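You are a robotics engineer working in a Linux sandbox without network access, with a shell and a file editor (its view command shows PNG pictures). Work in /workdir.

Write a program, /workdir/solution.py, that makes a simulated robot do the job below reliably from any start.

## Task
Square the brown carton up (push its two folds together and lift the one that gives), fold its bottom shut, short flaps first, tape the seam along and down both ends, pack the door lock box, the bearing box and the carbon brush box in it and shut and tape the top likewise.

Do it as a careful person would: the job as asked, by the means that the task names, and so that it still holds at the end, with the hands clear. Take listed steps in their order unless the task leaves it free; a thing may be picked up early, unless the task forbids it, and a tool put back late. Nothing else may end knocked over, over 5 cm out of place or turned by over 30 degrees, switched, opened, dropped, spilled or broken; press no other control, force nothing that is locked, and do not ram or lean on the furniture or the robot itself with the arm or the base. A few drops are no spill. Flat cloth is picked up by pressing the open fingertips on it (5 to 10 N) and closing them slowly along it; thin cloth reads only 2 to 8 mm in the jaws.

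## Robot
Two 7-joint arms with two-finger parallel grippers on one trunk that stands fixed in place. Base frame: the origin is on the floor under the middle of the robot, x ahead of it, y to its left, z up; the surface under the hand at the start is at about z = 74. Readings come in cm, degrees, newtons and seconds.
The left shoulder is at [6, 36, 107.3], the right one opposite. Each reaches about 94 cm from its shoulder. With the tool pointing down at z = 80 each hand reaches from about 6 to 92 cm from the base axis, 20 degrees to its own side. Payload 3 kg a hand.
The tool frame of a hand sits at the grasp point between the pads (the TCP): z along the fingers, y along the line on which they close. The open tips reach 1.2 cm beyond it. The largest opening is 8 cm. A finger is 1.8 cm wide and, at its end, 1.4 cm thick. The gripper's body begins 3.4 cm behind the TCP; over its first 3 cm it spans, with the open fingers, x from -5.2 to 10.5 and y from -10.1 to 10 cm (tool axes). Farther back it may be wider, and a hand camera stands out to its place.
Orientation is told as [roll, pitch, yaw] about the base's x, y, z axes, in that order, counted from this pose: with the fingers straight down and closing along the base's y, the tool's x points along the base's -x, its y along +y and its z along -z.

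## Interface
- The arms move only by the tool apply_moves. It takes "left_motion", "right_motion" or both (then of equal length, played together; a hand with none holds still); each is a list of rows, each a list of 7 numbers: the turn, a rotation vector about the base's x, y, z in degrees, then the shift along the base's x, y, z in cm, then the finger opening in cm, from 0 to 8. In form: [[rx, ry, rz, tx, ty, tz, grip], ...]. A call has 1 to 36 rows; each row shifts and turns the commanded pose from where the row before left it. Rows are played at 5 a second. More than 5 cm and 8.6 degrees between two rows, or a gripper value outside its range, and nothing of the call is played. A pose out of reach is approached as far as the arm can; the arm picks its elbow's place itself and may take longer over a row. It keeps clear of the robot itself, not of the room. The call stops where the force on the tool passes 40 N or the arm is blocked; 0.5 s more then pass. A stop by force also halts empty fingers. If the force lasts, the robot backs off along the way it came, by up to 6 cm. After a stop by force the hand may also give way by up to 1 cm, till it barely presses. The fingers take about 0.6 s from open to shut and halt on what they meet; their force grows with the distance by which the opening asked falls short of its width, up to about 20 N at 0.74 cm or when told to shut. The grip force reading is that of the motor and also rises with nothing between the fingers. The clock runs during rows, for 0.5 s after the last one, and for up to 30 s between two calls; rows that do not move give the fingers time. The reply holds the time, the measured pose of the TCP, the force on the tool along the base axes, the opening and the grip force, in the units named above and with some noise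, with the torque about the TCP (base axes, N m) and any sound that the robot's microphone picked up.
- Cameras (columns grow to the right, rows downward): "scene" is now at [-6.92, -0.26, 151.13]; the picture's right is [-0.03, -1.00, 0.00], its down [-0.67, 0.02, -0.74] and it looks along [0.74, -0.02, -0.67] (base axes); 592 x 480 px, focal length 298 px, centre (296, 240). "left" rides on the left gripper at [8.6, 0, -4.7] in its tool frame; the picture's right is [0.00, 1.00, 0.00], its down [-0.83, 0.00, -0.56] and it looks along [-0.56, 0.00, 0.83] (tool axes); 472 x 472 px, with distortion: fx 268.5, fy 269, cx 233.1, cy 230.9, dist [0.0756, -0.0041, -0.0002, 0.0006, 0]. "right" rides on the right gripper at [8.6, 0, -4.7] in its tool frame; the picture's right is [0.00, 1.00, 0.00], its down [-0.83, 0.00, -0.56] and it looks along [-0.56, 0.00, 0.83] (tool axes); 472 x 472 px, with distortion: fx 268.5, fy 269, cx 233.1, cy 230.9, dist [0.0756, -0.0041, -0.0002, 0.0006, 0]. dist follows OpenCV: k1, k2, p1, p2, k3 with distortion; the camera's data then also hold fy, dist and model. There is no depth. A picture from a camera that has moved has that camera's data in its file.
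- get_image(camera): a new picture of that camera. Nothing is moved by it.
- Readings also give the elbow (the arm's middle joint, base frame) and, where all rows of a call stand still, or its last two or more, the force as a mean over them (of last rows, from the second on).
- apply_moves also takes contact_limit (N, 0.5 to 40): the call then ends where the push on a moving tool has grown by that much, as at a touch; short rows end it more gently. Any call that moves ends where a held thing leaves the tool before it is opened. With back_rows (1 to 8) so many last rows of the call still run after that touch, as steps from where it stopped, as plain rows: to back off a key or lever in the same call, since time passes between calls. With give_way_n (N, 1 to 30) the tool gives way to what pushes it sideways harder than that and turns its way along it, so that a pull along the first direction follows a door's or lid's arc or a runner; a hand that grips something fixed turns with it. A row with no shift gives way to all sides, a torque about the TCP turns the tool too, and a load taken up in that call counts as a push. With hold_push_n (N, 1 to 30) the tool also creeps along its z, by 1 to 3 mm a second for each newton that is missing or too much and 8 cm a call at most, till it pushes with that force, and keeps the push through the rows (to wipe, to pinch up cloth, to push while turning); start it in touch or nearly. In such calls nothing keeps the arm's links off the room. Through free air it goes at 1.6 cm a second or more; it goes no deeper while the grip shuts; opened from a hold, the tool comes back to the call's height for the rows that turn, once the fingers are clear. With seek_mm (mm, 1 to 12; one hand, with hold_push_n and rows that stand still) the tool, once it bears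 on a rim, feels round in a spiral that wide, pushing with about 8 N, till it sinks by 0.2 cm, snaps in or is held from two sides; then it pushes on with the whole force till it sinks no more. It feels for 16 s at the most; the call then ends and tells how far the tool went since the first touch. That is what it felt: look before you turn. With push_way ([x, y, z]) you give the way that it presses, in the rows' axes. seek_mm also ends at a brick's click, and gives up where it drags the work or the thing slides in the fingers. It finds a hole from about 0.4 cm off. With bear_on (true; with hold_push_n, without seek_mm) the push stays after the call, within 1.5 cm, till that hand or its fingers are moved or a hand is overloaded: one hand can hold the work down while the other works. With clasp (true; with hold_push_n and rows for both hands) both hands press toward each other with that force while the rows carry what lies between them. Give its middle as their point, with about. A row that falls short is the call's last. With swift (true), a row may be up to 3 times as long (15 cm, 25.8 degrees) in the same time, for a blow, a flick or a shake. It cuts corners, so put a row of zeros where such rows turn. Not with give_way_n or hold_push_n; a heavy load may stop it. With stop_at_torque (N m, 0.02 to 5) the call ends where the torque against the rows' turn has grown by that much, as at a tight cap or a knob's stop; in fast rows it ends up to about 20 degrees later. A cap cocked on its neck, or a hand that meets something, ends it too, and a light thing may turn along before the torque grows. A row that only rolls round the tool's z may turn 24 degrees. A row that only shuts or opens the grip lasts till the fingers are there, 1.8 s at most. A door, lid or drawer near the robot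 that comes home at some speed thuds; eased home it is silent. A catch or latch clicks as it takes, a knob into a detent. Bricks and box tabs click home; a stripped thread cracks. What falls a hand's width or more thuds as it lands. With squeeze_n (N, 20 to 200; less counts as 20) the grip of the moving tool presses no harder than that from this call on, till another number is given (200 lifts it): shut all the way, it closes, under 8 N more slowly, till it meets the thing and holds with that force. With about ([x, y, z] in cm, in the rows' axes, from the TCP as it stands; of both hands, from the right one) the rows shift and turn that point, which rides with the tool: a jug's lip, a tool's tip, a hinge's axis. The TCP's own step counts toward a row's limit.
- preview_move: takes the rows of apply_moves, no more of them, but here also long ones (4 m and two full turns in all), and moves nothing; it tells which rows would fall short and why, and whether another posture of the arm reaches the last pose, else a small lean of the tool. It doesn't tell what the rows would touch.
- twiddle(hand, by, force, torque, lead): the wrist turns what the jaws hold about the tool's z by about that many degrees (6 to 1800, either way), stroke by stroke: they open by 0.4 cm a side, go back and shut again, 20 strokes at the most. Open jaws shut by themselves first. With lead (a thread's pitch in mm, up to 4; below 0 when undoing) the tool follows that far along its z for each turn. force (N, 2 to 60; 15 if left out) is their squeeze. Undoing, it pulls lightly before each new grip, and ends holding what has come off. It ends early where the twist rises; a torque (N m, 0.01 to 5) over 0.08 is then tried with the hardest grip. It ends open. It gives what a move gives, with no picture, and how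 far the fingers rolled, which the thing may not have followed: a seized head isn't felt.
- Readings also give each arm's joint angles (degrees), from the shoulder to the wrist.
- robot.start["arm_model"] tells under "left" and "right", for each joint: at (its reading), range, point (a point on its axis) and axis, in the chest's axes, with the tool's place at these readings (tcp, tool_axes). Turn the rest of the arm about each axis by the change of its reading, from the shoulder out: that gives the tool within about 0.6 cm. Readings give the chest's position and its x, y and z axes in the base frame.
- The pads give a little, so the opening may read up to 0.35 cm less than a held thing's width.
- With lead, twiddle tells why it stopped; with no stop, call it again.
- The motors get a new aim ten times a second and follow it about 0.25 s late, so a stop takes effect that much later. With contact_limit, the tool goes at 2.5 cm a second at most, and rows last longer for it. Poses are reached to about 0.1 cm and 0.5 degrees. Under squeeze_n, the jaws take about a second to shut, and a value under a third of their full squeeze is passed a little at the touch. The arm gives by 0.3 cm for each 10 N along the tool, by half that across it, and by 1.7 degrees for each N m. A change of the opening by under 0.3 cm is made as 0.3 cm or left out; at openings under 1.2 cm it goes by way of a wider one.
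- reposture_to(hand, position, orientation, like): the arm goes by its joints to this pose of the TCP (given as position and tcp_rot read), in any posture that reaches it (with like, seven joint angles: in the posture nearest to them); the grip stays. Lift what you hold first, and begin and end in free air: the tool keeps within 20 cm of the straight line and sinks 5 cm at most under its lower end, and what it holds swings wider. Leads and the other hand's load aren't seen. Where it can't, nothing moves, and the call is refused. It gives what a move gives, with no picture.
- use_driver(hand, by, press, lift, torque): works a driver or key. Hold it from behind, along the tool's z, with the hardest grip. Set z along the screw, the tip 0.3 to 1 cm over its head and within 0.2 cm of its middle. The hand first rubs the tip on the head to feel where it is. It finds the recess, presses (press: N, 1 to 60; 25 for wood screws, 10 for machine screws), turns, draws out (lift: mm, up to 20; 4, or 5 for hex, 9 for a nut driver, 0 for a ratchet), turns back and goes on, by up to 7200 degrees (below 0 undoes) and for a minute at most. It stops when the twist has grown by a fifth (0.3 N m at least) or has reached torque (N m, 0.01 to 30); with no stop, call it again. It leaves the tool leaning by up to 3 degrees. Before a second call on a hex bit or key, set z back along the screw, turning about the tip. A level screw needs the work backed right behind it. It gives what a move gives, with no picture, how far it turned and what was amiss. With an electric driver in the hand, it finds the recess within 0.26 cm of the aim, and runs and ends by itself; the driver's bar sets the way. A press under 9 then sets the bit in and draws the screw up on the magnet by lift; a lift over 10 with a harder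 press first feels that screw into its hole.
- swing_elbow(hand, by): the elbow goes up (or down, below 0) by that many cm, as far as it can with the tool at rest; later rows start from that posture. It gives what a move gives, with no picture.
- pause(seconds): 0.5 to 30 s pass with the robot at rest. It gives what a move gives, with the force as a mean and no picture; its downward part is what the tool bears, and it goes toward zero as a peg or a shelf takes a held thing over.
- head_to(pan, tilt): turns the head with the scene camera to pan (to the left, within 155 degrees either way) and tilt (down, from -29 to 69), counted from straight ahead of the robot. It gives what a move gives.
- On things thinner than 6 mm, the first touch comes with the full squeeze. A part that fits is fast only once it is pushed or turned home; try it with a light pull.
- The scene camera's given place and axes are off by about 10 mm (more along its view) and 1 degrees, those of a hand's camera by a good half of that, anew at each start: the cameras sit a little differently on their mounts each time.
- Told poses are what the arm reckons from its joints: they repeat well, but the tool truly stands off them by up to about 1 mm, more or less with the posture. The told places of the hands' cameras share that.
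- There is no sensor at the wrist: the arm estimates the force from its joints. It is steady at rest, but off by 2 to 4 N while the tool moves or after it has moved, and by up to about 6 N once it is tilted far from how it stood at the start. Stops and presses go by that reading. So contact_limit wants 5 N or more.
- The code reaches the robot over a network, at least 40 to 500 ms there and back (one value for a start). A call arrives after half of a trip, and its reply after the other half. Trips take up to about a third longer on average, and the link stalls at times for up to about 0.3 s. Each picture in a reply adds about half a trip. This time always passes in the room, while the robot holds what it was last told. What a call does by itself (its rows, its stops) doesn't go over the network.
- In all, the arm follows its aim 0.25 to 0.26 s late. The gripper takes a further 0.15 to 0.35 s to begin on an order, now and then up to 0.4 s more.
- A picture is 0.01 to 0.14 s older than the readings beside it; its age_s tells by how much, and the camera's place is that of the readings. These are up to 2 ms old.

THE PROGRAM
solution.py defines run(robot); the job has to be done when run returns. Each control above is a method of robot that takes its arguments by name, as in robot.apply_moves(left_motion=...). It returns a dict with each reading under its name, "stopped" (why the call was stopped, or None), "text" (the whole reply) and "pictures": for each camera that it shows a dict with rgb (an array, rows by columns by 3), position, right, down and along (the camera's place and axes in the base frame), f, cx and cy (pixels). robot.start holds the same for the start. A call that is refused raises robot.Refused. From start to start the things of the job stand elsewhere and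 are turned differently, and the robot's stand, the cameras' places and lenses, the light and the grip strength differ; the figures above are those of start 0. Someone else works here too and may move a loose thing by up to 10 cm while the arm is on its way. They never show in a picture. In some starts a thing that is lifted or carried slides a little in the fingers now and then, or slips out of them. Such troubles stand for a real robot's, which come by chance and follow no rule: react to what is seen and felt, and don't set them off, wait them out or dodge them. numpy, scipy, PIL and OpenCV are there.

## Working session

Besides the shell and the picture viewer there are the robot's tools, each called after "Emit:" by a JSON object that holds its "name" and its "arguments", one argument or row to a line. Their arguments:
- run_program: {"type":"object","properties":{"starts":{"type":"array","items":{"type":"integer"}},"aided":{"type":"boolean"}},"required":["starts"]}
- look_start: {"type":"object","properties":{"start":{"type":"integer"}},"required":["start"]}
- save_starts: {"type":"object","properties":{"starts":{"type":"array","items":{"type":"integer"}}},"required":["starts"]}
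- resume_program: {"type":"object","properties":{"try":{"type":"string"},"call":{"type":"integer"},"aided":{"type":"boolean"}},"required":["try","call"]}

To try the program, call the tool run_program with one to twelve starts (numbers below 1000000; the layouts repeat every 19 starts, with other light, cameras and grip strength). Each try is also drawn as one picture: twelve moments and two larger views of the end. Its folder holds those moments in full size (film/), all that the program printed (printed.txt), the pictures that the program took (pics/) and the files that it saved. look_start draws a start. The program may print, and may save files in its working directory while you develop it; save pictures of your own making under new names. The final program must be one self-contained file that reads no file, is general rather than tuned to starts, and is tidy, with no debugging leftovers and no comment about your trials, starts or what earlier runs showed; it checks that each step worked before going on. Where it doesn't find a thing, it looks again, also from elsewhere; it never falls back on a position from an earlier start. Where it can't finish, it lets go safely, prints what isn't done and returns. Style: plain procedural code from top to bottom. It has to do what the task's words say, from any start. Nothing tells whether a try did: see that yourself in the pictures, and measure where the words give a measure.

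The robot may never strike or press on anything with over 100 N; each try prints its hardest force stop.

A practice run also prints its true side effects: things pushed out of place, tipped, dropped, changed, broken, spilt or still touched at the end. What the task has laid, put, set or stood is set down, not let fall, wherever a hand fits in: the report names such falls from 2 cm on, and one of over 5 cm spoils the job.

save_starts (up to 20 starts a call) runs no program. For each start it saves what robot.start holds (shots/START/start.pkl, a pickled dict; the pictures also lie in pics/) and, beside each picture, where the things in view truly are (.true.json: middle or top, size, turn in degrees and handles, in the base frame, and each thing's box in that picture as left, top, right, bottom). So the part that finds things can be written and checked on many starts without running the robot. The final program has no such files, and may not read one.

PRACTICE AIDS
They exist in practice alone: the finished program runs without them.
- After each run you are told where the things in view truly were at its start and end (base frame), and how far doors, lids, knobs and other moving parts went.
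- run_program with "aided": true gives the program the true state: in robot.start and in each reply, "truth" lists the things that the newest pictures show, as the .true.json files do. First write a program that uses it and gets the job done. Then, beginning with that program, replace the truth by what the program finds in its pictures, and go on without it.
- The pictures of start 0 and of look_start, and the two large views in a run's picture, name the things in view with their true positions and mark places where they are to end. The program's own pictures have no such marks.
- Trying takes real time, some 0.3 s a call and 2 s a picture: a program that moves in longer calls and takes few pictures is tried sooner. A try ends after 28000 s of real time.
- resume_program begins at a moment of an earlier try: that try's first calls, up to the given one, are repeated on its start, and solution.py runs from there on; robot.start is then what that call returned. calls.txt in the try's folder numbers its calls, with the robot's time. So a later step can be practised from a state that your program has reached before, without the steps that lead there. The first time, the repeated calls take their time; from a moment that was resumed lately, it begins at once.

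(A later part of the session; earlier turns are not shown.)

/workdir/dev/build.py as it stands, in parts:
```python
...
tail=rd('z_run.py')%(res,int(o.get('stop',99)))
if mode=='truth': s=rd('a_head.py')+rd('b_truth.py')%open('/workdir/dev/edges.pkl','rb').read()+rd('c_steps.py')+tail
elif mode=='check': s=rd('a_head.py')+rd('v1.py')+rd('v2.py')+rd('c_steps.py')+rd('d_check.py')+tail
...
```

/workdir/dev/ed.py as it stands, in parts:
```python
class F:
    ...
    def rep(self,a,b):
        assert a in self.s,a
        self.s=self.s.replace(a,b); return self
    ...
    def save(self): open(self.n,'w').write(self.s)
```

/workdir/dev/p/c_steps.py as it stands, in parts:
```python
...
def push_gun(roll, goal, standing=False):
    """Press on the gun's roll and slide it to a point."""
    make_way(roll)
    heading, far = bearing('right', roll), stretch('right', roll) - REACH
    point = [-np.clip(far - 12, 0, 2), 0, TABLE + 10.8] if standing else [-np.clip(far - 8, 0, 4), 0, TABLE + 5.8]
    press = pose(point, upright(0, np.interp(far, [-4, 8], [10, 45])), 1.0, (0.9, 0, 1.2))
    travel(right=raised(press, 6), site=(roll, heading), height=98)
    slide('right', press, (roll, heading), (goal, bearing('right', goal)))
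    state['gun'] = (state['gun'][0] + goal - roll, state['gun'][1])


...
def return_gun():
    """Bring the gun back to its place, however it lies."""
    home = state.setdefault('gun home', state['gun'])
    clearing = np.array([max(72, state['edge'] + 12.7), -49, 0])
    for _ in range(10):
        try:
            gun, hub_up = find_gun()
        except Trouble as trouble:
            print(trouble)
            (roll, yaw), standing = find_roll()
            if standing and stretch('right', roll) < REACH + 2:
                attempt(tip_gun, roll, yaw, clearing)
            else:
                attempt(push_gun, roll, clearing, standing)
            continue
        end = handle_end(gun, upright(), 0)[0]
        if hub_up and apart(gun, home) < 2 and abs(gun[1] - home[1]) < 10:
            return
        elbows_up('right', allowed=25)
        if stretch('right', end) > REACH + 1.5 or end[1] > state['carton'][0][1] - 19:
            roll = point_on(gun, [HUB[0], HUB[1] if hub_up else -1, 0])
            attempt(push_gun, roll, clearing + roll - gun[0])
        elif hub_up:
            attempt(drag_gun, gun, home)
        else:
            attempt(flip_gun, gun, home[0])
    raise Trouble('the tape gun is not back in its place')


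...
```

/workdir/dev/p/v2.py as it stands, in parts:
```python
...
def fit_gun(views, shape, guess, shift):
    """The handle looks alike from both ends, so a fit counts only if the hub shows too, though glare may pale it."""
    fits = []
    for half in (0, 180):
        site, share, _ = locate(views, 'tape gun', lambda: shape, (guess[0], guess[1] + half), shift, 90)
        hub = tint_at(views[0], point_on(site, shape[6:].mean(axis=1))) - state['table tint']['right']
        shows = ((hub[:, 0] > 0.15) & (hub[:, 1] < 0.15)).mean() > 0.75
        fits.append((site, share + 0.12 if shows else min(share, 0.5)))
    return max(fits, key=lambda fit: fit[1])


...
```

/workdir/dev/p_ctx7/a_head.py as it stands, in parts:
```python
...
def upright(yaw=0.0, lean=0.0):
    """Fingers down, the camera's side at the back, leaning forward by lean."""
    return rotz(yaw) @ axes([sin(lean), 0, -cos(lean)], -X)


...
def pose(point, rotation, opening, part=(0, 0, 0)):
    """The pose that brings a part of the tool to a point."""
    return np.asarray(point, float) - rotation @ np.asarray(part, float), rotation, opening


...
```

```bash
cd /workdir/dev; python - <<'E'
from ed import F
f=F('c_steps.py')
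f.rep('''    """Press on the gun's roll and slide it to a point."""''','''    """Press on the gun's roll, with the hand's camera on top and clear of the gun, and slide it to a point."""''')
f.rep("    press = pose(point, upright(0, np.interp(far, [-4, 8], [10, 45])), 1.0, (0.9, 0, 1.2))\n","    press = pose(point, upright(180, -np.interp(far, [-4, 8], [10, 45])), 1.0, (-0.9, 0, 1.2))\n")
f.rep("""-49, 0])
    for _ in range(10):""","""-49, 0])
    for _ in range(16):""")
f.save()
F('v2.py').rep("share + 0.12 if shows","share + 0.07 if shows").save()
E
python build.py check x=x9.py from=074_start152:10 stop=11; sed -n 650,655p ../runs/089_start152/calls.txt; cat p/x9.py
```

```text
resume runs/074_start152 call 289
650 1772.9 s get_image
651 1775.5 s apply_moves
652 1780.0 s apply_moves
653 1780.4 s get_image
654 1785.4 s apply_moves
655 1785.9 s get_image

def probe(rim):
    state.update(left=(None, None, 8), right=(None, None, 2.9)); state.update(left=measured('left'), right=measured('right'))
    state['gun'] = site_at(*state['right'][0][:2], 0)
    return_gun(); note('returned', 'scene'); tape_holds(rim); reshape(state['form'], centre, rim)
_push_gun = push_gun
def push_gun(*a):
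    print('CHECK push', np.round(a[0], 1), a[2:]); _push_gun(*a); note('pushed', 'scene'); print('CHECK gun', state['T'].get('red tape gun', {}).get('centre'))
_go = go
def go(*a, **k):
    try: return _go(*a, **k)
    finally:
        if inspect.stack()[1].function == 'slide' and k.get('right'): pass
STEPS = tuple((n, probe if f is tape_shut else f, a) for n, f, a in STEPS)
```

Emit:
{"name": "resume_program", "arguments": {
  "try": "runs/089_start152",
  "call": 653,
  "aided": true
}}

```text
start 152: the program ran to its end; ended at 1948 s after 54 calls; force stops 5, the hardest at 51 N; side effects: none; picture: runs/090_start152/film.png
truly, at the start (base frame, cm): brown carton middle [72.6, -25.1, 74.2], turned -67.0 degrees; door lock box middle [61.1, -6.4, 76.0], turned 73.0 degrees; brown carton inside top [68.5, -26.8, 81.3], turned -67.0 degrees; bearing box middle [73.2, -2.5, 75.0], turned 52.0 degrees; carbon brush box middle [78.8, 14.0, 75.3], turned 53.0 degrees; brown carton left bottom flap middle [63.9, -25.5, 74.8], turned to 0.0 degrees (shut 90.0, open 0.0); brown carton front bottom flap middle [64.7, -28.4, 74.2], turned to 0.0 degrees (shut 90.0, open 0.0); brown carton back bottom flap middle [70.1, -41.3, 75.1], turned to 0.0 degrees (shut 90.0, open 0.0); brown carton right bottom flap middle [71.7, -43.9, 74.4], turned to -0.0 degrees (shut 90.0, open 0.0); brown carton left wall middle [71.5, -22.3, 74.8], turned to 2.0 degrees (shut 90.0, open 0.0); brown carton back wall middle [78.1, -37.9, 75.1], turned to 178.0 degrees (shut 90.0, open 0.0); brown carton left top flap middle [79.1, -19.1, 74.8], turned to 0.0 degrees (shut 90.0, open 0.0); brown carton front top flap middle [80.6, -21.7, 74.2], turned to 0.0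 degrees (shut 90.0, open 0.0); brown carton back top flap middle [86.0, -34.6, 75.1], turned to 0.0 degrees (shut 90.0, open 0.0); red tape gun middle [76.8, -58.2, 76.9], turned -11.0 degrees
truly, at the end (base frame, cm): brown carton middle [68.8, -7.4, 79.2], turned 0.0 degrees; carbon brush box middle [69.3, -13.3, 81.6], turned 93.0 degrees; brown carton front top flap middle [68.8, -10.1, 86.6], turned to 49.4 degrees (shut 90.0, open 0.0); brown carton back top flap middle [69.5, -19.0, 86.6], turned to 50.3 degrees (shut 90.0, open 0.0); brown carton left top flap middle [62.5, -14.4, 84.0], turned to 88.6 degrees (shut 90.0, open 0.0); brown carton back wall middle [69.5, -21.7, 79.2], turned to 92.7 degrees (shut 90.0, open 0.0); brown carton right top flap middle [75.8, -14.7, 84.0], turned to 88.6 degrees (shut 90.0, open 0.0); brown carton left wall middle [59.0, -14.6, 79.2], turned to 87.3 degrees (shut 90.0, open 0.0); brown carton right wall middle [79.3, -14.5, 79.2], turned to 87.3 degrees (shut 90.0, open 0.0)
truly, parts that move: brown carton left bottom flap turns from 90 (shut) to 0 (open) degrees: 0 at the start, 0 to 89.7 on the way, 89.7 at the end; brown carton front bottom flap turns from 90 (shut) to 0 (open) degrees: 0 at the start, 0 to 90 on the way, 90 at the end; brown carton back bottom flap turns from 90 (shut) to 0 (open) degrees: 0 at the start, 0 to 0 on the way, 0 at the end; brown carton right bottom flap turns from 90 (shut) to 0 (open) degrees: -0 at the start, -0 to 89.7 on the way, 89.7 at the end; brown carton left wall turns from 90 (shut) to 0 (open) degrees: 2 at the start, 2 to 87.3 on the way, 87.3 at the end; brown carton back wall turns from 90 (shut) to 0 (open) degrees: 178 at the start, 92.7 to 178 on the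 way, 92.7 at the end; brown carton left top flap turns from 90 (shut) to 0 (open) degrees: 0 at the start, 0 to 90 on the way, 88.6 at the end; brown carton front top flap turns from 90 (shut) to 0 (open) degrees: 0 at the start, 0 to 90.3 on the way, 49.4 at the end
CHECK push [ 87.1 -14.3   0. ] ()
CHECK gun [67.8, -49.8, 76.9]
```

```bash
cd /workdir/runs/090_start152; cat debug.txt | awk '!/see find|see fit/ || /share 0.[6-9]/' | cut -c1-210 | sed 's/| l \[[^|]*//; s/the force on the tool changed.*//' | head -62; grep -c 'passed its limit' debug.txt
```

```text
# 10 tape the top call 289 t 1777.4
      c290 apply t1782.3 | r [76.7, -23.0, 103.9] F[1, 1, -2] w7.96  
  see fit_gun tape gun [ 94.8 -14.9] 154.1 share 0.89 [] moved [12.9  8.4] ERR [0.   0.03] 0.1 
      c292 apply t1785.9 | r [79.4, -18.4, 108.1] F[0, 1, -2] w7.96  
  see fit_gun tape gun [ 94.7 -14.9] 154.1 share 0.89 [] moved [-0.1 -0. ] ERR [-0.07  0.01] 0.1 
  see fit_gun tape gun [104.3 -19.6] 334.4 share 0.65 [] moved [ 9.5 -4.6] ERR [ 9.55 -4.59] 0.4 
CHECK push [ 87.1 -14.3   0. ] ()
      c294 apply t1792.9 | r [43.9, -45.2, 108.0] F[0, 0, -2] w7.96  
      c295 repos t1796.4 | r [43.9, -45.2, 108.0] F[0, 1, -1] w7.96  
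   elbow right [22.0, -33.6, -32.0, 145.1, -19.3, 65.4, 3.0] [-29.7, -29.5, 15.1, 145.7, 7.6, 62.7, -19.8] [-0.41, -29.9, 138.7] 1796.4
      c296 apply t1800.9 | r [43.9, -45.2, 108.0] F[1, 2, -2] w7.96  
      c297 apply t1802.7 | r [43.9, -45.2, 108.1] F[2, 2, -1] w7.96  
      c298 apply t1805.4 | r [43.9, -45.2, 108.1] F[1, 2, -1] w7.96  stopped in row 8 (left hand): 
      c299 apply t1811.3 | r [43.9, -45.2, 108.0] F[2, 2, -1] w7.96  
      c300 apply t1812.9 | r [43.9, -45.2, 108.0] F[2, 1, -2] w7.96  
      c301 apply t1816.6 | r [43.9, -45.2, 108.0] F[2, 0, -1] w7.96  
      c302 apply t1824.1 | r [87.0, -14.2, 87.2] F[-1, 0, -2] w1.01  
      c303 apply t1825.7 | r [87.0, -14.2, 82.3] F[0, 0, 0] w1.01  
      c304 apply t1828.2 | r [87.0, -14.2, 81.3] F[0, 2, -1] w1.01  stopped in row 8 (right hand): 
      c305 apply t1836.6 | r [67.3, -43.8, 81.3] F[1, 5, 9] w1.01  
      c306 apply t1838.5 | r [64.4, -48.1, 81.3] F[0, 4, 8] w1.01  
      c307 apply t1840.0 | r [64.2, -48.3, 85.9] F[0, 1, -1] w1.01  
pushed t1840 | r [64.2, -48.3, 85.9] F[0, 1, -1] w1.01 q[9, 30, -29, 134, -36, -25, -141] 
   gun ([67.8, -49.8, 76.9], 135.0, 0, [74.0, 79.8], [[75.6, -55.2, 76.9]])
CHECK gun [67.8, -49.8, 76.9]
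      c309 apply t1847.8 | r [64.3, -48.4, 104.6] F[0, 0, -3] w8.0  
  see fit_gun tape gun [ 71.4 -51. ] 135.4 share 0.84 [] moved [-0.6 -2. ] ERR [-0.09  0.11] 0.4 
  see fit_gun tape gun [ 79.4 -58.7] 315.4 share 0.69 [] moved [ 7.4 -9.7] ERR [ 7.86 -7.57] 0.4 
  see fit_gun tape gun [ 69.4 -48.7] 134.4 share 0.61 [] moved [-2.6  0.3] ERR [-2.12  2.44] -0.6 
  see fit_gun tape gun [ 79.2 -58.7] 314.4 share 0.71 [] moved [ 7.2 -9.7] ERR [ 7.68 -7.55] -0.6 
      c311 apply t1855.0 | r [78.3, -57.6, 85.1] F[0, 1, -2] w4.99  
      c312 apply t1856.6 | r [78.2, -57.6, 79.0] F[1, 0, 0] w4.99  
      c313 apply t1858.7 | r [78.3, -57.6, 76.1] F[2, 1, 1] w4.99  
      c314 apply t1860.7 | r [78.3, -57.6, 76.1] F[2, 1, 1] w2.18  
      c315 pause t1862.2 | r [78.3, -57.6, 76.1] F[2, 1, 1] w2.18  
      c316 apply t1869.4 | r [66.1, -65.9, 76.0] F[2, 2, -2] w2.18  
      c317 apply t1872.5 | r [66.1, -65.9, 88.0] F[1, 1, -2] w4.99  
      c318 apply t1876.3 | r [68.1, -54.9, 104.5] F[2, 1, -2] w8.0  
  see fit_gun tape gun [ 72.6 -59. ] 45.3 share 0.91 [] moved [-0.1  0.1] ERR [-0.11  0.17] 0.3 
  see fit_gun tape gun [ 65.3 -66.6] 226.9 share 0.63 [] moved [-7.4 -7.4] ERR [-7.37 -7.38] 1.9 
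      c320 apply t1881.8 | r [65.9, -65.8, 85.0] F[0, 0, -1] w4.99  
      c321 apply t1883.2 | r [66.0, -65.8, 79.1] F[2, -1, -2] w4.99  
      c322 apply t1885.3 | r [66.0, -65.8, 76.1] F[0, 1, -1] w4.99  
      c323 apply t1887.3 | r [66.0, -65.8, 76.1] F[1, 0, -1] w2.18  
      c324 pause t1888.7 | r [65.9, -65.8, 76.1] F[1, 0, -1] w2.18  
      c325 apply t1894.6 | r [63.4, -57.3, 76.1] F[0, -1, -2] w2.18  
      c326 apply t1897.8 | r [63.4, -57.3, 88.0] F[0, 1, -1] w4.99  
      c327 apply t1900.5 | r [70.2, -56.4, 104.5] F[0, 0, -2] w8.0  
  see fit_gun tape gun [ 72.4 -59. ] -11.6 share 0.91 [] moved [-0.3  0.2] ERR [-0.31  0.04] -0.6 
  see fit_gun tape gun [ 62.1 -56.9] 168.6 share 0.82 [] moved [-10.6   2.3] ERR [-10.59   2.14] -0.4 
  see fit_gun tape gun [ 72.3 -58.9] -11.2 share 0.81 [] moved [-0.4  0.3] ERR [-0.39  0.13] -0.2 
  see fit_gun tape gun [ 63. -57.] 168.8 share 0.82 [] moved [-9.7  2.1] ERR [-9.68  1.97] -0.2 
returned t1900 | r [70.2, -56.4, 104.5] F[0, 0, -2] w8.0 q[3, 25, -24, 90, 11, 67, -6] 
   gun ([76.5, -58.1, 76.9], -11.0, 0, [74.0, 79.8], [[67.0, -57.9, 76.9]])
      c330 apply t1907.6 | r [48.8, 4.2, 95.4] F[-1, 1, 0] w8.0  
      c332 apply t1912.1 | r [59.1, -8.5, 113.8] F[1, 1, -2] w8.0  
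      c333 repos t1915.2 | r [59.1, -8.5, 113.8] F[2, 2, -2] w8.0  
   elbow left [96.0, -24.4, -72.3, 117.5, -19.2, 60.9, -23.8] [25.9, -5.9, -10.4, 118.0, 7.7, 58.8, -43.2] [11.0, 35.21, 139.61] 1915.2
  see fit carton [68.3  5.5] -0.9 share 0.88 [ 0  0 -3 -5 -3] moved [-0.6  0. ] ERR [-0.01 -0.02] 0.1 batf=50 baw=93 ftf=50 ltf=89 lw=87 rtf=89 rw=87
  see fit carton [68.2  5.5] -1.0 share 0.97 [ 0  0  5  4 -3] moved [-0.6  0. ] ERR [-0.05 -0.02] -0.0 batf=50 baw=93 ftf=50 ltf=89 lw=87 rtf=89 rw=87
tape [ 5.  5.  7. 38. 18. 14.  7.  9.  8.  2.  3.  3.  2.]
      c336 apply t1924.2 | r [68.1, -6.8, 90.4] F[2, 0, -3] w6.01  
0
```

```bash
cd /workdir/dev && ls && wc -l p/*.py && cat build.py && ls ../runs | tail -20
```

```text
base0.py
build.py
cam.py
cut.py
dg.py
ed.py
edges.pkl
edges.py
final_042.py
ge.py
ge2.py
gt.py
gt2.py
gunset.py
kin.py
lay.py
lg.py
mk4.py
mk5.py
mont.py
mounts.pkl
p
p_ctx2
p_ctx3
p_ctx4
p_ctx5
p_ctx5b
p_ctx6
p_ctx7
rect.py
s1.py
short.txt
t1.py
t10.py
t11.py
t12.py
t13.py
t14.py
t15.py
t16.py
t17.py
t18.py
t2.py
t3.py
t4.py
t5.py
t6.py
t7.py
t8.py
t9.py
tapes.py
true_mounts.pkl
vt.py
wall.py
    290 p/a_head.py
    116 p/b_truth.py
    757 p/c_steps.py
     45 p/d_check.py
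    227 p/v1.py
    233 p/v1_sift.py
    178 p/v2.py
     43 p/x1.py
     12 p/x2.py
     27 p/x3.py
      9 p/x4.py
     22 p/x5.py
     28 p/x6.py
     19 p/x7.py
     34 p/x8.py
     14 p/x9.py
     40 p/z_run.py
   2094 total
# build.py MODE [stop=N] [from=RUNDIR:STAGE]
import sys,pickle,glob
rd=lambda n:open('/workdir/dev/p/'+n).read()
mode=sys.argv[1]; o=dict(a.split('=') for a in sys.argv[2:])
def loadall(p):
    out=[]
    with open(p,'rb') as f:
        while True:
            try: out.append(pickle.load(f))
            except EOFError: return out
res=None
if 'from' in o:
    d,n=o['from'].split(':'); d=sorted(glob.glob('/workdir/runs/'+d+'*'),key=len)[0]
    st=[s for s in loadall(d+'/stages.pkl') if s[0]==int(n)][-1]
    res=pickle.dumps(st); print('resume',d[9:],'call',st[1])
tail=rd('z_run.py')%(res,int(o.get('stop',99)))
if mode=='truth': s=rd('a_head.py')+rd('b_truth.py')%open('/workdir/dev/edges.pkl','rb').read()+rd('c_steps.py')+tail
elif mode=='check': s=rd('a_head.py')+rd('v1.py')+rd('v2.py')+rd('c_steps.py')+rd('d_check.py')+tail
else:
    import re
    s=rd('a_head.py')+rd('v1.py')+rd('v2.py')+rd('c_steps.py')
    s=''.join(l for l in s.splitlines(True) if not re.match(r"\s*(note\(|print\('(touch'|tape'|  seat|   elbow))",l))
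if 'x' in o: s+=rd(o['x'])
compile(s,'solution.py','exec'); open('/workdir/solution.py','w').write(s)
079_start145
079_start146
079_start147
079_start148
079_start149
079_start150
079_start151
079_start155
079_start158
080_start158
081_start150
082_start151
083_start151
084_start151
085_start148
086_start148
087_start150
088_start152
089_start152
090_start152
```

```bash
cd /workdir/dev && cat p/a_head.py
```

```text
"""Square up a flat carton, tape its bottom, pack three boxes in it and tape its top.

Lengths are in cm and angles in degrees. A pose is (position, rotation matrix, finger opening).
A site is (position on the floor, yaw): a frame with x away from the robot and y to its left.
"""
import cv2
import numpy as np
from scipy.ndimage import map_coordinates
from scipy.optimize import least_squares
from scipy.spatial.transform import Rotation

X, Y, Z = np.eye(3)
BASE = (np.zeros(3), 0.0)
SIDE = {'left': 1, 'right': -1}
TABLE = 74.0
SAFE = 108.0                                # tool height that clears the carton with its flaps up
REACH = 78.5                                # level distance from a shoulder for an upright tool
WRIST = 22.0                                # from the grasp point back to the wrist
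CAMERA = np.array([8.6, 0.0, -4.7])         # hand camera in the tool frame
FINGER_ROW = 305                            # picture row below which the fingers hide things

LONG, SHORT = 10.15, 7.2                    # from the carton's middle to its end and side walls
BOARD, WALL, FLAP = 0.35, 10.1, 7.1         # board thickness, wall height, flap length
BOTTOM_RIM, TOP_RIM = 91.2, 84.25           # height of the long flaps' hinges, bottom up and top up
FLARE = -50.0                               # lean of the top flaps once they are bent out of the way
FLARED = (25.3, 31.2)                       # the carton's size along x and y with those flaps out
ALONG, ACROSS = np.eye(3), np.array([Y, -X, Z]).T   # the carton with its length along x and along y
BOXES = {'door lock box': (9.2, 5.2, 4.0), 'bearing box': (5.2, 5.2, 2.0), 'carbon brush box': (7.5, 4.0, 2.6)}
HUB = (7.15, 2.7, 79.2)                     # top of the tape roll's hub on the gun's site
ROLLER = np.array([-17.9, -3.5, -1.0])      # the held gun's roller in the tool frame
MID_YAW = 33.0                              # tool yaw in the middle of the wrist's range
GUN_LEAN = 12.0                             # lean of the hand at which the gun's handle rests against it

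# Each thing's tint against the table's, and how far it may stray sideways from that.
COLOURS = {'carton': ((0.165, 0.18), 0.4), 'tape gun': ((0.9, -0.02), 0.22), 'door lock box': ((-0.25, -0.42), 0.45),
           'bearing box': ((0.14, 0.85), 0.17), 'carbon brush box': ((0.7, -0.02), 0.22), 'tape': ((0.42, 0.7), 0.25)}

state = {}


class Trouble(Exception):
    """A step did not work."""


class Slipped(Trouble):
    """A held thing left the fingers."""


# ---------------------------------------------------------------- geometry

def cos(angle):
    return np.cos(np.radians(angle))


def sin(angle):
    return np.sin(np.radians(angle))


def unit(vector):
    return np.asarray(vector, float) / np.linalg.norm(vector)


def turn_about(axis, angle):
    return Rotation.from_rotvec(unit(axis) * angle, degrees=True).as_matrix()


def rotz(angle):
    return np.array([[cos(angle), -sin(angle), 0], [sin(angle), cos(angle), 0], [0, 0, 1]])


def wrap(angle, period=360):
    return (angle + period / 2) % period - period / 2


def axes(z, x):
    """Tool rotation with the fingers along z and the camera's side toward x."""
    z = unit(z)
    x = unit(x - z * (np.asarray(x) @ z))
    return np.column_stack([x, np.cross(z, x), z])


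def upright(yaw=0.0, lean=0.0):
    """Fingers down, the camera's side at the back, leaning forward by lean."""
    return rotz(yaw) @ axes([sin(lean), 0, -cos(lean)], -X)


def yaw_of(rotation):
    """A tool's yaw, counted within the range that the wrist turns through."""
    return wrap(np.degrees(np.arctan2(-rotation[0, 1], rotation[1, 1])) - MID_YAW) + MID_YAW


def pose(point, rotation, opening, part=(0, 0, 0)):
    """The pose that brings a part of the tool to a point."""
    return np.asarray(point, float) - rotation @ np.asarray(part, float), rotation, opening


def raised(target, by):
    return target[0] + Z * by, target[1], target[2]


def opened(target, opening):
    return target[0], target[1], opening


def site_at(x, y, yaw):
    return np.array([x, y, 0.0]), float(yaw)


def point_on(site, point):
    return site[0] + np.asarray(point, float) @ rotz(site[1]).T


def pose_on(site, target):
    return point_on(site, target[0]), rotz(site[1]) @ target[1], target[2]


def between(site, goal, share):
    return site[0] + (goal[0] - site[0]) * share, site[1] + (goal[1] - site[1]) * share


def apart(site, other):
    return np.linalg.norm((site[0] - other[0])[:2])


def stretch(hand, point):
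    """Level distance of a point from a hand's shoulder."""
    return np.hypot(point[0] - 6, point[1] - 36 * SIDE[hand])


def bearing(hand, point):
    """Heading of a point from a hand's shoulder."""
    return np.degrees(np.arctan2(point[1] - 36 * SIDE[hand], point[0] - 6))


def gap_to(points, site, size):
    """Least level distance of points from a rectangle, below 0 inside it."""
    over = np.abs((np.atleast_2d(points) - site[0]) @ rotz(site[1]))[:, :2] - np.array(size[:2]) / 2
    return (np.linalg.norm(np.maximum(over, 0), axis=1) + np.minimum(over.max(axis=1), 0)).min()


def footprint(site, size):
    steps = np.linspace(-0.5, 0.5, 5)
    return point_on(site, [[a * size[0], b * size[1], 0] for a in steps for b in steps])


# ---------------------------------------------------------------- moving

def measured(hand):
    reply = state['reply']
    rotation = Rotation.from_euler('xyz', reply[hand + '_tcp_rot'], degrees=True).as_matrix() @ upright()
    return np.array(reply[hand + '_position'], float), rotation, state[hand][2]


def width(hand):
    return state['reply'][hand + '_gripper_width']


def wait(seconds):
    state['reply'] = state['robot'].pause(seconds=seconds)


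def go(left=None, right=None, site=BASE, step=3.5, turn=7.5, **options):
    """Move through lists of poses given on a site. Tells whether a touch ended the move early."""
    paths = {hand: [state[hand]] + [pose_on(site, p) for p in path]
             for hand, path in (('left', left), ('right', right)) if path}
    rows = {hand: [] for hand in paths}
    for i in range(1, len(left or right) + 1):
        legs = {hand: (Rotation.from_matrix(path[i][1] @ path[i - 1][1].T).as_rotvec(degrees=True),
                       path[i][0] - path[i - 1][0], path[i][2]) for hand, path in paths.items()}
        count = max(1, *(int(np.ceil(max(np.linalg.norm(spin) / turn, np.linalg.norm(shift) / step) - 1e-6))
                         for spin, shift, _ in legs.values()))
        for hand, (spin, shift, opening) in legs.items():
            rows[hand] += [[*map(float, spin / count), *map(float, shift / count), float(opening)]] * count
    stopped, state['heard'] = None, ''
    for first in range(0, max(map(len, rows.values())), 36):
        motions = {hand + '_motion': hand_rows[first:first + 36] for hand, hand_rows in rows.items()}
        state['reply'] = state['robot'].apply_moves(**motions, **options)
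        state['heard'] += str(state['reply'].get('heard') or '')
        stopped = state['reply']['stopped']
        if stopped:
            break
    missed = 0
    for hand, path in paths.items():
        state[hand] = path[-1]
        missed = max(missed, np.linalg.norm(measured(hand)[0] - path[-1][0]))
    if stopped or missed > 2.5 or 'hold_push_n' in options:
        for hand in SIDE if stopped else paths:
            state[hand] = measured(hand)
    if stopped and 'left the tool' in stopped:
        raise Slipped('a held thing slipped from the fingers')
    if stopped and 'as much as was asked' not in stopped:
        raise Trouble(stopped)
    if not stopped and missed > 2.5 and 'hold_push_n' not in options:
        raise Trouble('a hand fell %.0f cm short of its aim' % missed)
    return bool(stopped)


def go_both(pairs, site, **options):
    return go([pair[0] for pair in pairs], [pair[1] for pair in pairs], site, **options)


def at_height(hand, target, height):
    """A pose raised to a height at least, and drawn toward the shoulder if the arm is too short for that."""
    point, rotation, opening = raised(target, max(0, height - target[0][2]))
    wrist = point - WRIST * rotation[:, 2]
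    beyond = stretch(hand, wrist) - np.interp(wrist[2], [120, 130, 140], [REACH + 0.5, REACH - 2.5, REACH - 7])
    return point - max(0, beyond) * rotz(bearing(hand, wrist)) @ X, rotation, opening


def travel(left=None, right=None, site=BASE, height=SAFE):
    """Bring hands that are in free air to poses: up to a clear height, across and down."""
    paths = {}
    for hand, target in (('left', left), ('right', right)):
        if target:
            start = state[hand] = measured(hand)
            target = pose_on(site, target)
            high, yaws = at_height(hand, start, height), (yaw_of(start[1]), yaw_of(target[1]))
            unwound = pose(high[0], upright(np.mean(yaws)), high[2]) if np.ptp(yaws) > 170 else high
            paths[hand] = [high, at_height(hand, unwound, height), at_height(hand, target, height), target]
    go(**paths, step=4.5)


def elbows_up(*hands, allowed=60):
    """Keep the arms in the posture that leaves their wrists the most room."""
    for hand in hands:
        position, orientation, joints = (list(state['reply'][hand + key]) for key in ('_position', '_tcp_rot', '_joint angles'))
        if abs(joints[2]) > allowed:
            posture = [wrap(joints[0] + joints[2]), -10, 0, 120, 0, 60, joints[6]]
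            try:
                state['reply'] = state['robot'].reposture_to(hand=hand, position=position, orientation=orientation, like=posture)
            except state['robot'].Refused:
                state['reply'] = state['robot'].swing_elbow(hand=hand, by=25)
            print('   elbow', hand, joints, state['reply'][hand + '_joint angles'], state['reply'][hand + '_elbow'], state['reply']['time'])
            state[hand] = measured(hand)


def rest_pose(hand):
    return pose([44, 40 * SIDE[hand] - 5, SAFE], upright(), 8)


def grip(hand, opening, squeeze=200):
    go(**{hand: [opened(state[hand], opening)] * 3}, squeeze_n=squeeze)


def set_down(hand, target):
    """Lower a held thing until it bears on something or the hand is at a pose, and let it go."""
    go(**{hand: [target]}, step=0.4, contact_limit=8 if hand == 'left' else 12)
    let_go(hand)


def let_go(hand, rise=12):
    free = opened(state[hand], min(8, max(5, width(hand) + 1.8)))
    go(**{hand: [free] * 4 + [raised(free, rise)]}, step=2.5)


def back_off():
    """After a trouble: set down what is held and draw both hands back and up."""
    for hand in SIDE:
        try:
            point, rotation, opening = state[hand] = measured(hand)
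            if opening == 0 and width(hand) > 0.15:
                set_down(hand, raised(state[hand], TABLE + 1.7 - point[2] if width(hand) > 1.5 else 0))
            elif point[2] < SAFE - 8:
                clear = pose(point - 4 * rotation[:, 2] + Z, rotation, opening)
                go(**{hand: [clear, raised(clear, 8)]}, step=2)
        except Trouble as trouble:
            print(trouble)


def attempt(action, *arguments):
    """Tells whether an action went through. If not, the hands back off."""
    try:
        action(*arguments)
        return True
    except Trouble as trouble:
        print(trouble)
        back_off()
        return False


def gaze(target, heading, distance, lean=0.0, opening=8):
    """The pose from which a hand's camera has a target clear of the fingers in its picture."""
    rotation = upright(heading, lean)
    return pose(target, rotation, opening, CAMERA + distance * np.array([-sin(24), 0, cos(24)]))


def gaze_from_shoulder(hand, target, distance, aside):
    """A gaze turned aside from the line from the shoulder, leaning forward as much as the reach asks."""
    views = [gaze(target, bearing(hand, target) + aside, distance, lean) for lean in range(0, 41, 5)]
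    return next((view for view in views if stretch(hand, view[0] - WRIST * view[1][:, 2]) < REACH - 6), views[-1])
```

```bash
cd /workdir/dev && sed -n 1,400p p/c_steps.py
```

```text
# ---------------------------------------------------------------- the boxes

def lift(hand, name, held, strict):
    """Lift a gripped thing a little and tell whether it is held, if strict just as it was gripped. If not, it is let go."""
    state['as gripped'] = held_pixels(hand, name)
    try:
        go(**{hand: [raised(held, 4.5)]}, step=1)
        if not (has_slid(hand, name) and strict):
            return True
        print('the %s slid in the fingers' % name)
        set_down(hand, held)
    except Slipped:
        print('the %s slipped from the fingers' % name)
        let_go(hand)
    return False


def box_grips(box, obstacles):
    """Upright grips on a box, the best first."""
    site, size = box
    grips = []
    for quarter in range(4):
        length, across = (size[0], size[1]) if quarter % 2 == 0 else (size[1], size[0])
        yaw = wrap(site[1] + 90 * quarter)
        if across > 6 or not -125 <= yaw <= 85:
            continue
        for shift in (0, -0.2 * length, 0.2 * length):
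            for opening in (min(8, across + 2.6), across + 1.2):
                point = point_on((site[0], yaw), [shift, 0, max(TABLE + 1.7, TABLE + size[2] - 1.2)])
                fingers = point_on((point, yaw), [[x, side * (opening / 2 + y), 0]
                                                  for x in (-0.9, 0.9) for y in (0, 1, 2) for side in (-1, 1)])
                room = min([1.0] + [gap_to(fingers, *other) for other in obstacles])
                cost = abs(yaw + 20) / 400 + abs(shift) / 8 - opening / 6 - room
                if stretch('left', point) <= REACH:
                    grips.append((cost, pose(point, upright(yaw), opening)))
    return [target for _, target in sorted(grips, key=lambda pair: pair[0])]


def end_grips(box, obstacles):
    """Leaning grips on one end of a long box; once the tool is upright, the other end hangs low."""
    site, size = box
    grips = []
    for opening in (size[1] + 2.4, size[1] + 1.4):
        for yaw in (wrap(site[1]), wrap(site[1] + 180)):
            point = point_on((site[0], yaw), [size[0] / 2 - 1.6, 0, TABLE + size[2] - 0.6])
            rotation = upright(yaw, -22)
            fingers = point_on((point, yaw), [[x, side * (opening / 2 + y), 0]
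                                              for x in (-1, 2) for y in (0, 2) for side in (-1, 1)])
            clear = all(gap_to(fingers, *other) > 0.2 for other in obstacles)
            if size[0] > 9 and clear and -135 <= yaw <= 96 and stretch('left', point - WRIST * rotation[:, 2]) <= REACH - 2:
                grips.append(pose(point, rotation, opening))
    return grips


def others(name):
    return [thing for other, thing in state['on table'].items() if other != name]


def slide(hand, press, site, goal):
    """Press the fingertips on a light thing at a pose on its site and slide it to another site."""
    go(**{hand: [raised(press, 1.0)]}, site=site, step=2)
    go(**{hand: [raised(press, -0.6)]}, site=site, step=0.2, contact_limit=6)
    press = raised(press, state[hand][0][2] - press[0][2])
    go(**{hand: [pose_on(between(site, goal, share), press) for share in np.linspace(0, 1, 9)]},
       step=1.2, turn=3, hold_push_n=7, push_way=[0, 0, -1])
    go(**{hand: [raised(state[hand], 5)]}, step=2)


def draw_box(name, heading, far):
    """Reach out to a box along a heading and draw it back that far, where there is room."""
    def room(goal):
        corners = footprint((goal[0], site[1]), size)
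        return on_table(corners, 1), min([2.0] + [gap_to(corners, *other) for other in others(name)])

    site, size = state['on table'][name]
    start = (site[0], heading)
    goal = max(((site[0] - rotz(heading + aside) @ X * far / cos(aside), heading) for aside in (0, -25, 25, -45, 45)), key=room)
    press = pose([0, 0, TABLE + size[2]], upright(0, 30), 1.0, (0.9, 0, 1.2))
    travel(left=raised(press, 4), site=goal, height=95)
    go(left=[raised(press, 4)], site=start, step=2)
    slide('left', press, start, goal)
    state['on table'][name] = ((goal[0], site[1]), size)


def take_box(name, *kinds):
    """Take a box by the first kind of grip that it offers, and lift it a little. Gives the grip."""
    for tries in range(10):
        site, size = find_box(name)
        grips = [target for grips_of in kinds for target in grips_of((site, size), others(name))]
        if 'carton' not in state['on table'] and gap_to(site[0], state['carton'], FLARED) < 9:
            wrists = {heading: site[0] - 11 * rotz(heading) @ X for heading in (-90, -75, -60)}
            heading = next((heading for heading in wrists if stretch('left', wrists[heading]) < REACH - 1), -45)
            attempt(draw_box, name, heading, (state['carton'][0][1] + 28 - site[0][1]) / sin(-heading))
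            continue
        if not grips:
            draw_box(name, bearing('left', site[0]), max(2, stretch('left', site[0]) - REACH + 3))
            continue
        target = grips[0]
        travel(left=raised(target, 8), height=88)
        if not still_at('left', name, box_shape(size), site):
            continue
        go(left=[raised(target, 3)])
        if go(left=[target], step=0.5, contact_limit=12):
            go(left=[raised(target, 8)])
            continue
        grip('left', 0)
        if min(abs(width('left') - side) for side in size[:2]) > 0.7:
            go(left=[target] * 3 + [raised(target, 8)])
        elif lift('left', name, opened(target, 0), tries < 4):
            return opened(target, 0)
    raise Trouble('the %s could not be gripped' % name)


def lost_box(name):
    """It is to be looked for under the hand."""
    print('the %s slipped from the fingers' % name)
    site, size = state['on table'][name]
    state['on table'][name] = (site_at(*state['left'][0][:2], site[1]), size)
    let_go('left')


def out_of_the_way(site, size):
    corners = footprint(site, size)
    local = (corners - state['spot'][0]) @ rotz(state['spot'][1])
    return local[:, 1].min() >= 29 or local[:, 0].min() >= 23


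def parking_site(name):
    """A free place near the table's front edge, beside the room that the hands need at the carton."""
    size = state['on table'][name][1]
    best = None
    for x in np.arange(-8, 24, 1.0):
        for y in np.arange(31, 48, 1.0):
            for yaw in (0, 90):
                site = (point_on(state['spot'], [x, y, 0]), state['spot'][1] + yaw)
                corners = footprint(site, size)
                if stretch('left', site[0]) > REACH - 2 or not out_of_the_way(site, size) or not on_table(corners, 1.5):
                    continue
                room = min([4.2] + [gap_to(corners, *other) for other in others(name)])
                cost = x + 0.2 * y + yaw / 90 - 20 * room - 30 * bool(end_grips((site, size), others(name)))
                if room > 0.8 and (best is None or cost < best[0]):
                    best = cost, site
    if best is None:
        raise Trouble('there is no room to put the %s aside' % name)
    return best[1]


def put_aside(name):
    for _ in range(4):
        goal = parking_site(name)
        held = take_box(name, box_grips)
        site, size = state['on table'][name]
        swing = wrap(goal[1] - site[1] + yaw_of(held[1]) + 30, 180) - yaw_of(held[1]) - 30
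        local = (held[0] - site[0], held[1], 0)
        way = [pose_on(between((site[0], 0), (goal[0], swing), share), local) for share in np.linspace(0, 1, 4)]
        try:
            go(left=[raised(point, 4.7) for point in way], step=3)
            if width('left') < 1:
                raise Slipped()
            set_down('left', raised(way[-1], -0.1))
            state['on table'][name] = (goal, size)
            return
        except Slipped:
            lost_box(name)
    raise Trouble('the %s could not be put aside' % name)


def make_room():
    names = sorted(BOXES, key=lambda name: -state['on table'][name][0][0][1])
    names.sort(key=lambda name: stretch('left', state['on table'][name][0][0]) > REACH - 0.5)
    for name in names:
        if not out_of_the_way(*state['on table'][name]):
            put_aside(name)
    travel(left=rest_pose('left'), height=95)


def lower_into_carton(name, held):
    """Set the held box on the pile in the middle, or beside it where the pile would get too high."""
    site, size = state['on table'][name]
    by_its_end, hanging = held[1][2, 2] > -0.99, held[0][2] - TABLE
    ahead = 2.4 if by_its_end else 0.9 - (held[0] - site[0]) @ held[1][:, 0]
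    # It is carried low until it is well away from the table's edges.
    go(left=[pose([state['edge'] + 13, state['carton'][0][1] + 31, held[0][2] + 4.7], held[1], 0)], step=3)
    for aside, lowest in ((0, 80.35 if by_its_end else 80.45), (5.4, 81.2), (-5.4, 81.2)):
        target = pose([ahead, aside, lowest], upright(), 0)
        travel(left=raised(target, 3.5 + hanging), site=state['carton'], height=(94 if by_its_end else 91.5) + hanging)
        if width('left') < 1:
            raise Slipped()
        go(left=[target], site=state['carton'], step=0.3, contact_limit=8)
        if by_its_end or state['left'][0][2] - hanging + size[2] < TOP_RIM:
            break
    let_go('left', 96.5 - state['left'][0][2])


def pack(name):
    for _ in range(4):
        held = take_box(name, end_grips, box_grips)
        try:
            lower_into_carton(name, held)
        except Slipped:
            lost_box(name)
            travel(left=pose([1, 0, 96.5], upright(), 8), site=state['carton'], height=97)
        if box_is_packed(name, state['carton']):
            del state['on table'][name]
            return
    raise Trouble('the %s is not in the carton' % name)


# ---------------------------------------------------------------- squaring the carton up

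def bring_flat_carton():
    """Slide the flat carton to the working spot. Its site lies under the middle of its lower wall."""
    middle = np.array([0, -7.0, 0])
    for _ in range(6):
        flat = find_flat()
        if np.abs(flat[0] - state['spot'][0]).max() < 2 and abs(flat[1] - state['spot'][1]) < 7:
            return flat
        start = (point_on(flat, middle), flat[1])
        goal = (point_on(state['spot'], middle), state['spot'][1])
        press = pose([-1, 0, TABLE + 1.0], upright(), 8, (0, 0, 1.2))
        travel(right=raised(press, 5), site=start, height=95)
        slide('right', press, start, goal)
        state['carton'] = state['spot']
    raise Trouble('the flat carton could not be brought into reach')


def open_flat_carton(flat):
    # Squeeze the two folds together; the right one gives and is led up along its arc.
    rotation = axes([0, -sin(4), -cos(4)], Y)

    def squeeze(inward, fold, height):
        return (pose([0, 10 - inward, TABLE + 0.3], rotation, 0, (-0.9, 0, 1.2)),
                pose([0, -fold + inward, TABLE + height], rotation, 0, (0.9, 0, 1.2)))

    def arc(angle, inward):
        return squeeze(inward, 10 + 14 * cos(angle), 14 * sin(angle) - 0.3)

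    wide = squeeze(-1.5, 24, 0.2)
    travel(raised(wide[0], 6), raised(wide[1], 6), flat, height=95)
    if not still_at('left', 'carton', flat_shape(), flat, 0.2):
        raise Trouble('the flat carton has moved')
    go_both([(raised(wide[0], 1.2), raised(wide[1], 1.2))], flat, step=1.2)
    go_both([wide, squeeze(0, 24, 0.2)], flat, step=0.3)
    go_both([squeeze(0.2 * i, 24, 0.2 + 0.15 * i) for i in range(1, 9) for _ in range(2)], flat)
    push = (state['reply']['left_wrist_force'][1] - state['reply']['right_wrist_force'][1]) / 2
    go_both([squeeze(1.6 + np.clip((31 - push) / 17, 0, 0.4), 24, 1.5)] * 2, flat)
    note('squeezed')
    go_both([arc(*step) for step in ((10, 0.9), (15, 0.6), (20, 0.45), (30, 0.35), (40, 0.3), (50, 0.3))], flat, step=0.5)
    note('lifted')
    go(right=[arc(angle, 0)[1] for angle in (40, 30, 20)] + [squeeze(0, 26, 4)[1]], site=flat, step=1)
    go_both([squeeze(-2, 24, 4), (raised(squeeze(-3, 24, 4)[0], 14), raised(squeeze(-3, 24, 4)[1], 10))], flat)
    note('released')

    # With the left hand as a stop, the right one rolls the walls on and past square, since they spring back.
    def stop(y, height=0.3):
        return pose([0, y, TABLE + height], axes([0, -cos(40), -sin(40)], Z), 0, (-0.9, 0, 1.2))

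    def roll(angle, lift, back=0.0):
        fold = 10 + 14 * cos(angle) + BOARD * sin(angle)
        point = [0, -fold + 5.4 - back, TABLE + 0.7 + 14 * sin(angle) + lift]
        return pose(point, axes([0, sin(20), -cos(20)], -X), 4.5, (0, 2.25, 1.2))

    go([pose_on(BASE, (raised(stop(13), 14)[0], upright(), 0)), stop(13, 10)],
       [raised(roll(20, 0, 3), 10), raised(roll(20, 0, 3), 6)], flat)
    go([stop(12.3), stop(10.8)], [roll(20, 0.4, 2.5), roll(20, 0.2, 1.2)], flat, step=1)
    go(right=[roll(20, 0.2)] + [roll(angle, np.interp(angle, [60, 70, 80], [0.1, -0.1, -0.5])) for angle in range(30, 81, 10)]
       + [roll(83, -1.4)], site=flat, step=0.7)
    note('80')
    go(left=[stop(14, 3), stop(22, 22)], site=flat)
    note('alone')
    go(right=[roll(90, -1.4), roll(100, -1.3)], site=flat, step=0.7)
    note('100')
    go(right=[roll(110, -1.0), roll(120, -0.7), roll(128, -0.5), roll(134, -0.5)], site=flat, step=0.7)
    note('over')
    go(right=[roll(angle, -0.3) for angle in (130, 120, 110, 100, 90)] + [roll(90, 3, 1.5), roll(90, 8, 3)], site=flat, step=0.9)


# ---------------------------------------------------------------- turning the carton

def clasp(point, half, roll):
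    """Both hands on the walls that face sideways, that far from a point and rolled about the line between them."""
    up = turn_about(Y, roll) @ Z
    return [pose(point + side * half * Y, axes(-side * cos(25) * Y - sin(25) * up, up), 6, (0.9, 0, 1.2))
            for side in (1, -1)]


def tip_over(site, half, point, roll, ahead, beyond, height):
    """Take the carton between both hands at a point and tip it away from the robot by a quarter turn.

    It is set down that far ahead of the working spot, with the hands that far beyond its middle and at that height.
    """
    point, half = np.array(point, float), half + BOARD / 2
    goal = (point_on(state['spot'], X * (ahead + beyond)), state['spot'][1])
    tight = half - 0.5
    travel(*clasp(point + Z * 10, half + 3.5, roll), site)
    go_both([clasp(point, half + 2.5, roll), clasp(point, half + 0.8, roll)], site, step=2.5)
    go_both([clasp(point, tight, roll)], site, step=0.3)
    note('clasped')
    go_both([clasp(point * [1, 1, 0] + Z * 92, tight, roll)], site, step=1.5)
    go_both([[pose_on(between(site, goal, share), hand)
              for hand in clasp(point * [1 - share, 1, 0] + Z * 92, tight, roll + 90 * share)]
             for share in np.linspace(0, 1, 19)[1:]], BASE, turn=5.5)
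    state['carton'] = (point_on(state['spot'], X * ahead), state['spot'][1])
    go_both([clasp(Z * (height + 1), tight, roll + 90)], goal, step=1.5)
    go_both([clasp(Z * height, tight, roll + 90), clasp(Z * height, half + 0.8, roll + 90)], goal, step=0.4)
    go_both([clasp(Z * height, half + 2.5, roll + 90), clasp(Z * (height + 10), half + 3.5, roll + 90),
             clasp(Z * SAFE - X * 5, half + 7, -45)], goal)


def centre(site, rim):
    """Take the carton between both hands and slide it back to the working spot."""
    def at(gap, up=0.0):
        return clasp(Z * (rim - 3.5 + up), SHORT + BOARD / 2 + gap, 0)

    travel(*at(3.5, 10), site)
    go_both([at(2.5), at(0.8)], site, step=2.5)
    go_both([at(-0.5)], site, step=0.3)
    go_both([[pose_on(between(site, state['spot'], share), hand) for hand in at(-0.5)] for share in (0.5, 1)],
            BASE, step=0.6, turn=2)
    go_both([at(2.5), at(3.5, 10)], state['spot'], step=1.5)
    state['carton'] = state['spot']


def spin(site, half, rim, flare, spot):
    """Pinch the near flap and turn the carton on the table until that flap is on the right."""
    def pinch(opening, back=0.0, angle=0.4 * flare):
        along = turn_about(Y, 0.4 * flare) @ Z
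        point = -X * half + Z * rim + turn_about(Y, angle) @ Z * 5.5
        return pose(point + along * back, axes(-along, -Y), opening)

    goal = (spot[0], spot[1] + 90)
    travel(rest_pose('left'), pose_on(site, pinch(5, 7, flare)))
    go(right=[pinch(5, 0, flare), pinch(5)], site=site, step=1.5)
    grip('right', 0)
    if width('right') < 0.1:
        go(right=[pinch(5)] * 3 + [pinch(5, 7)], site=site)
        raise Trouble('the flap was not caught')
    go(right=[raised(pose_on(between(site, goal, share), pinch(0)), 0.1) for share in np.linspace(0, 1, 19)[1:]], turn=5)
    go(right=[pinch(5)] * 3 + [pinch(5, 7)], site=goal)
    state['carton'] = spot


# ---------------------------------------------------------------- the flaps

def on_flaps(half, hinge, angle, radius, lean, up=0.0, gap=0.9):
    """Each hand with its inner finger at the flap on its side, which leans inward by angle."""
    poses = []
    for side in (1, -1):
        out = Y * side
        along, face = Z * cos(angle) - out * sin(angle), out * cos(angle) + Z * sin(angle)
        point = out * half + Z * (hinge + up) + along * radius + face * gap
        poses.append(pose(point, axes(-Z * cos(lean) - out * sin(lean), -X), 8, (0, -side * 4.7, 0.5)))
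    return poses


def raise_flaps(site, half, hinge):
    """Reach under the two flared flaps at the sides and bend them in until they spring back to upright."""
    def at(angle, radius=4.3, up=0.0):
        return clasp(Z * (hinge + radius * cos(angle) + up), half + 0.2 - radius * sin(angle), 0)

    travel(*at(-85, 9, 10), site)
    go_both([at(-85, 9), at(-75, 6)], site, step=2)
    go_both([at(angle) for angle in range(-65, 46, 10)], site, step=1)
    note('raised')
    go_both([at(20), at(-10), at(-40, 6), at(-40, 6, 10)], site, step=1.5)


def fold_short_flaps(site, rim):
    """Fold them far into the carton, so that they spring back to level."""
    def at(angle, up=0.0):
        radius = np.interp(angle, [-50, 0, 90, 170], [6.5, 4, 3, 3.2])
        return on_flaps(LONG, rim - BOARD, angle, radius, np.interp(angle, [-50, 0, 100, 160], [35, 20, 20, 0]), up)

    travel(*at(-30, 8), site)
    go_both([at(-30)], site, step=2)
    go_both([at(angle) for angle in range(-20, 171, 10)], site, step=1)
    note('short in')
    go_both([at(angle) for angle in range(160, 70, -10)] + [at(60, 12)], site, step=1.5)


def fold_long_flaps(site, rim):
    """Crease them level; they spring back half way."""
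    def at(angle, up=0.0):
        return on_flaps(SHORT, rim, angle, np.interp(angle, [-50, 0, 90], [6.5, 5, 3.5]), 35, up)

    travel(*at(-30, 9), site)
    go_both([at(-30)], site, step=2)
    go_both([at(angle) for angle in [*range(-20, 81, 10), 88]], site, step=1)
    note('long in')
    go_both([at(60), at(30), at(0), at(0, 10)], site, step=1.5)


def bend_flaps_out(site, half, hinge):
    def at(angle, up=0.0, gap=-0.9):
        return on_flaps(half, hinge, angle, 4.8, 20, up, gap)

    travel(*at(12, 9, -1.2), site)
    go_both([at(12, 0, -1.2)], site, step=2)
```

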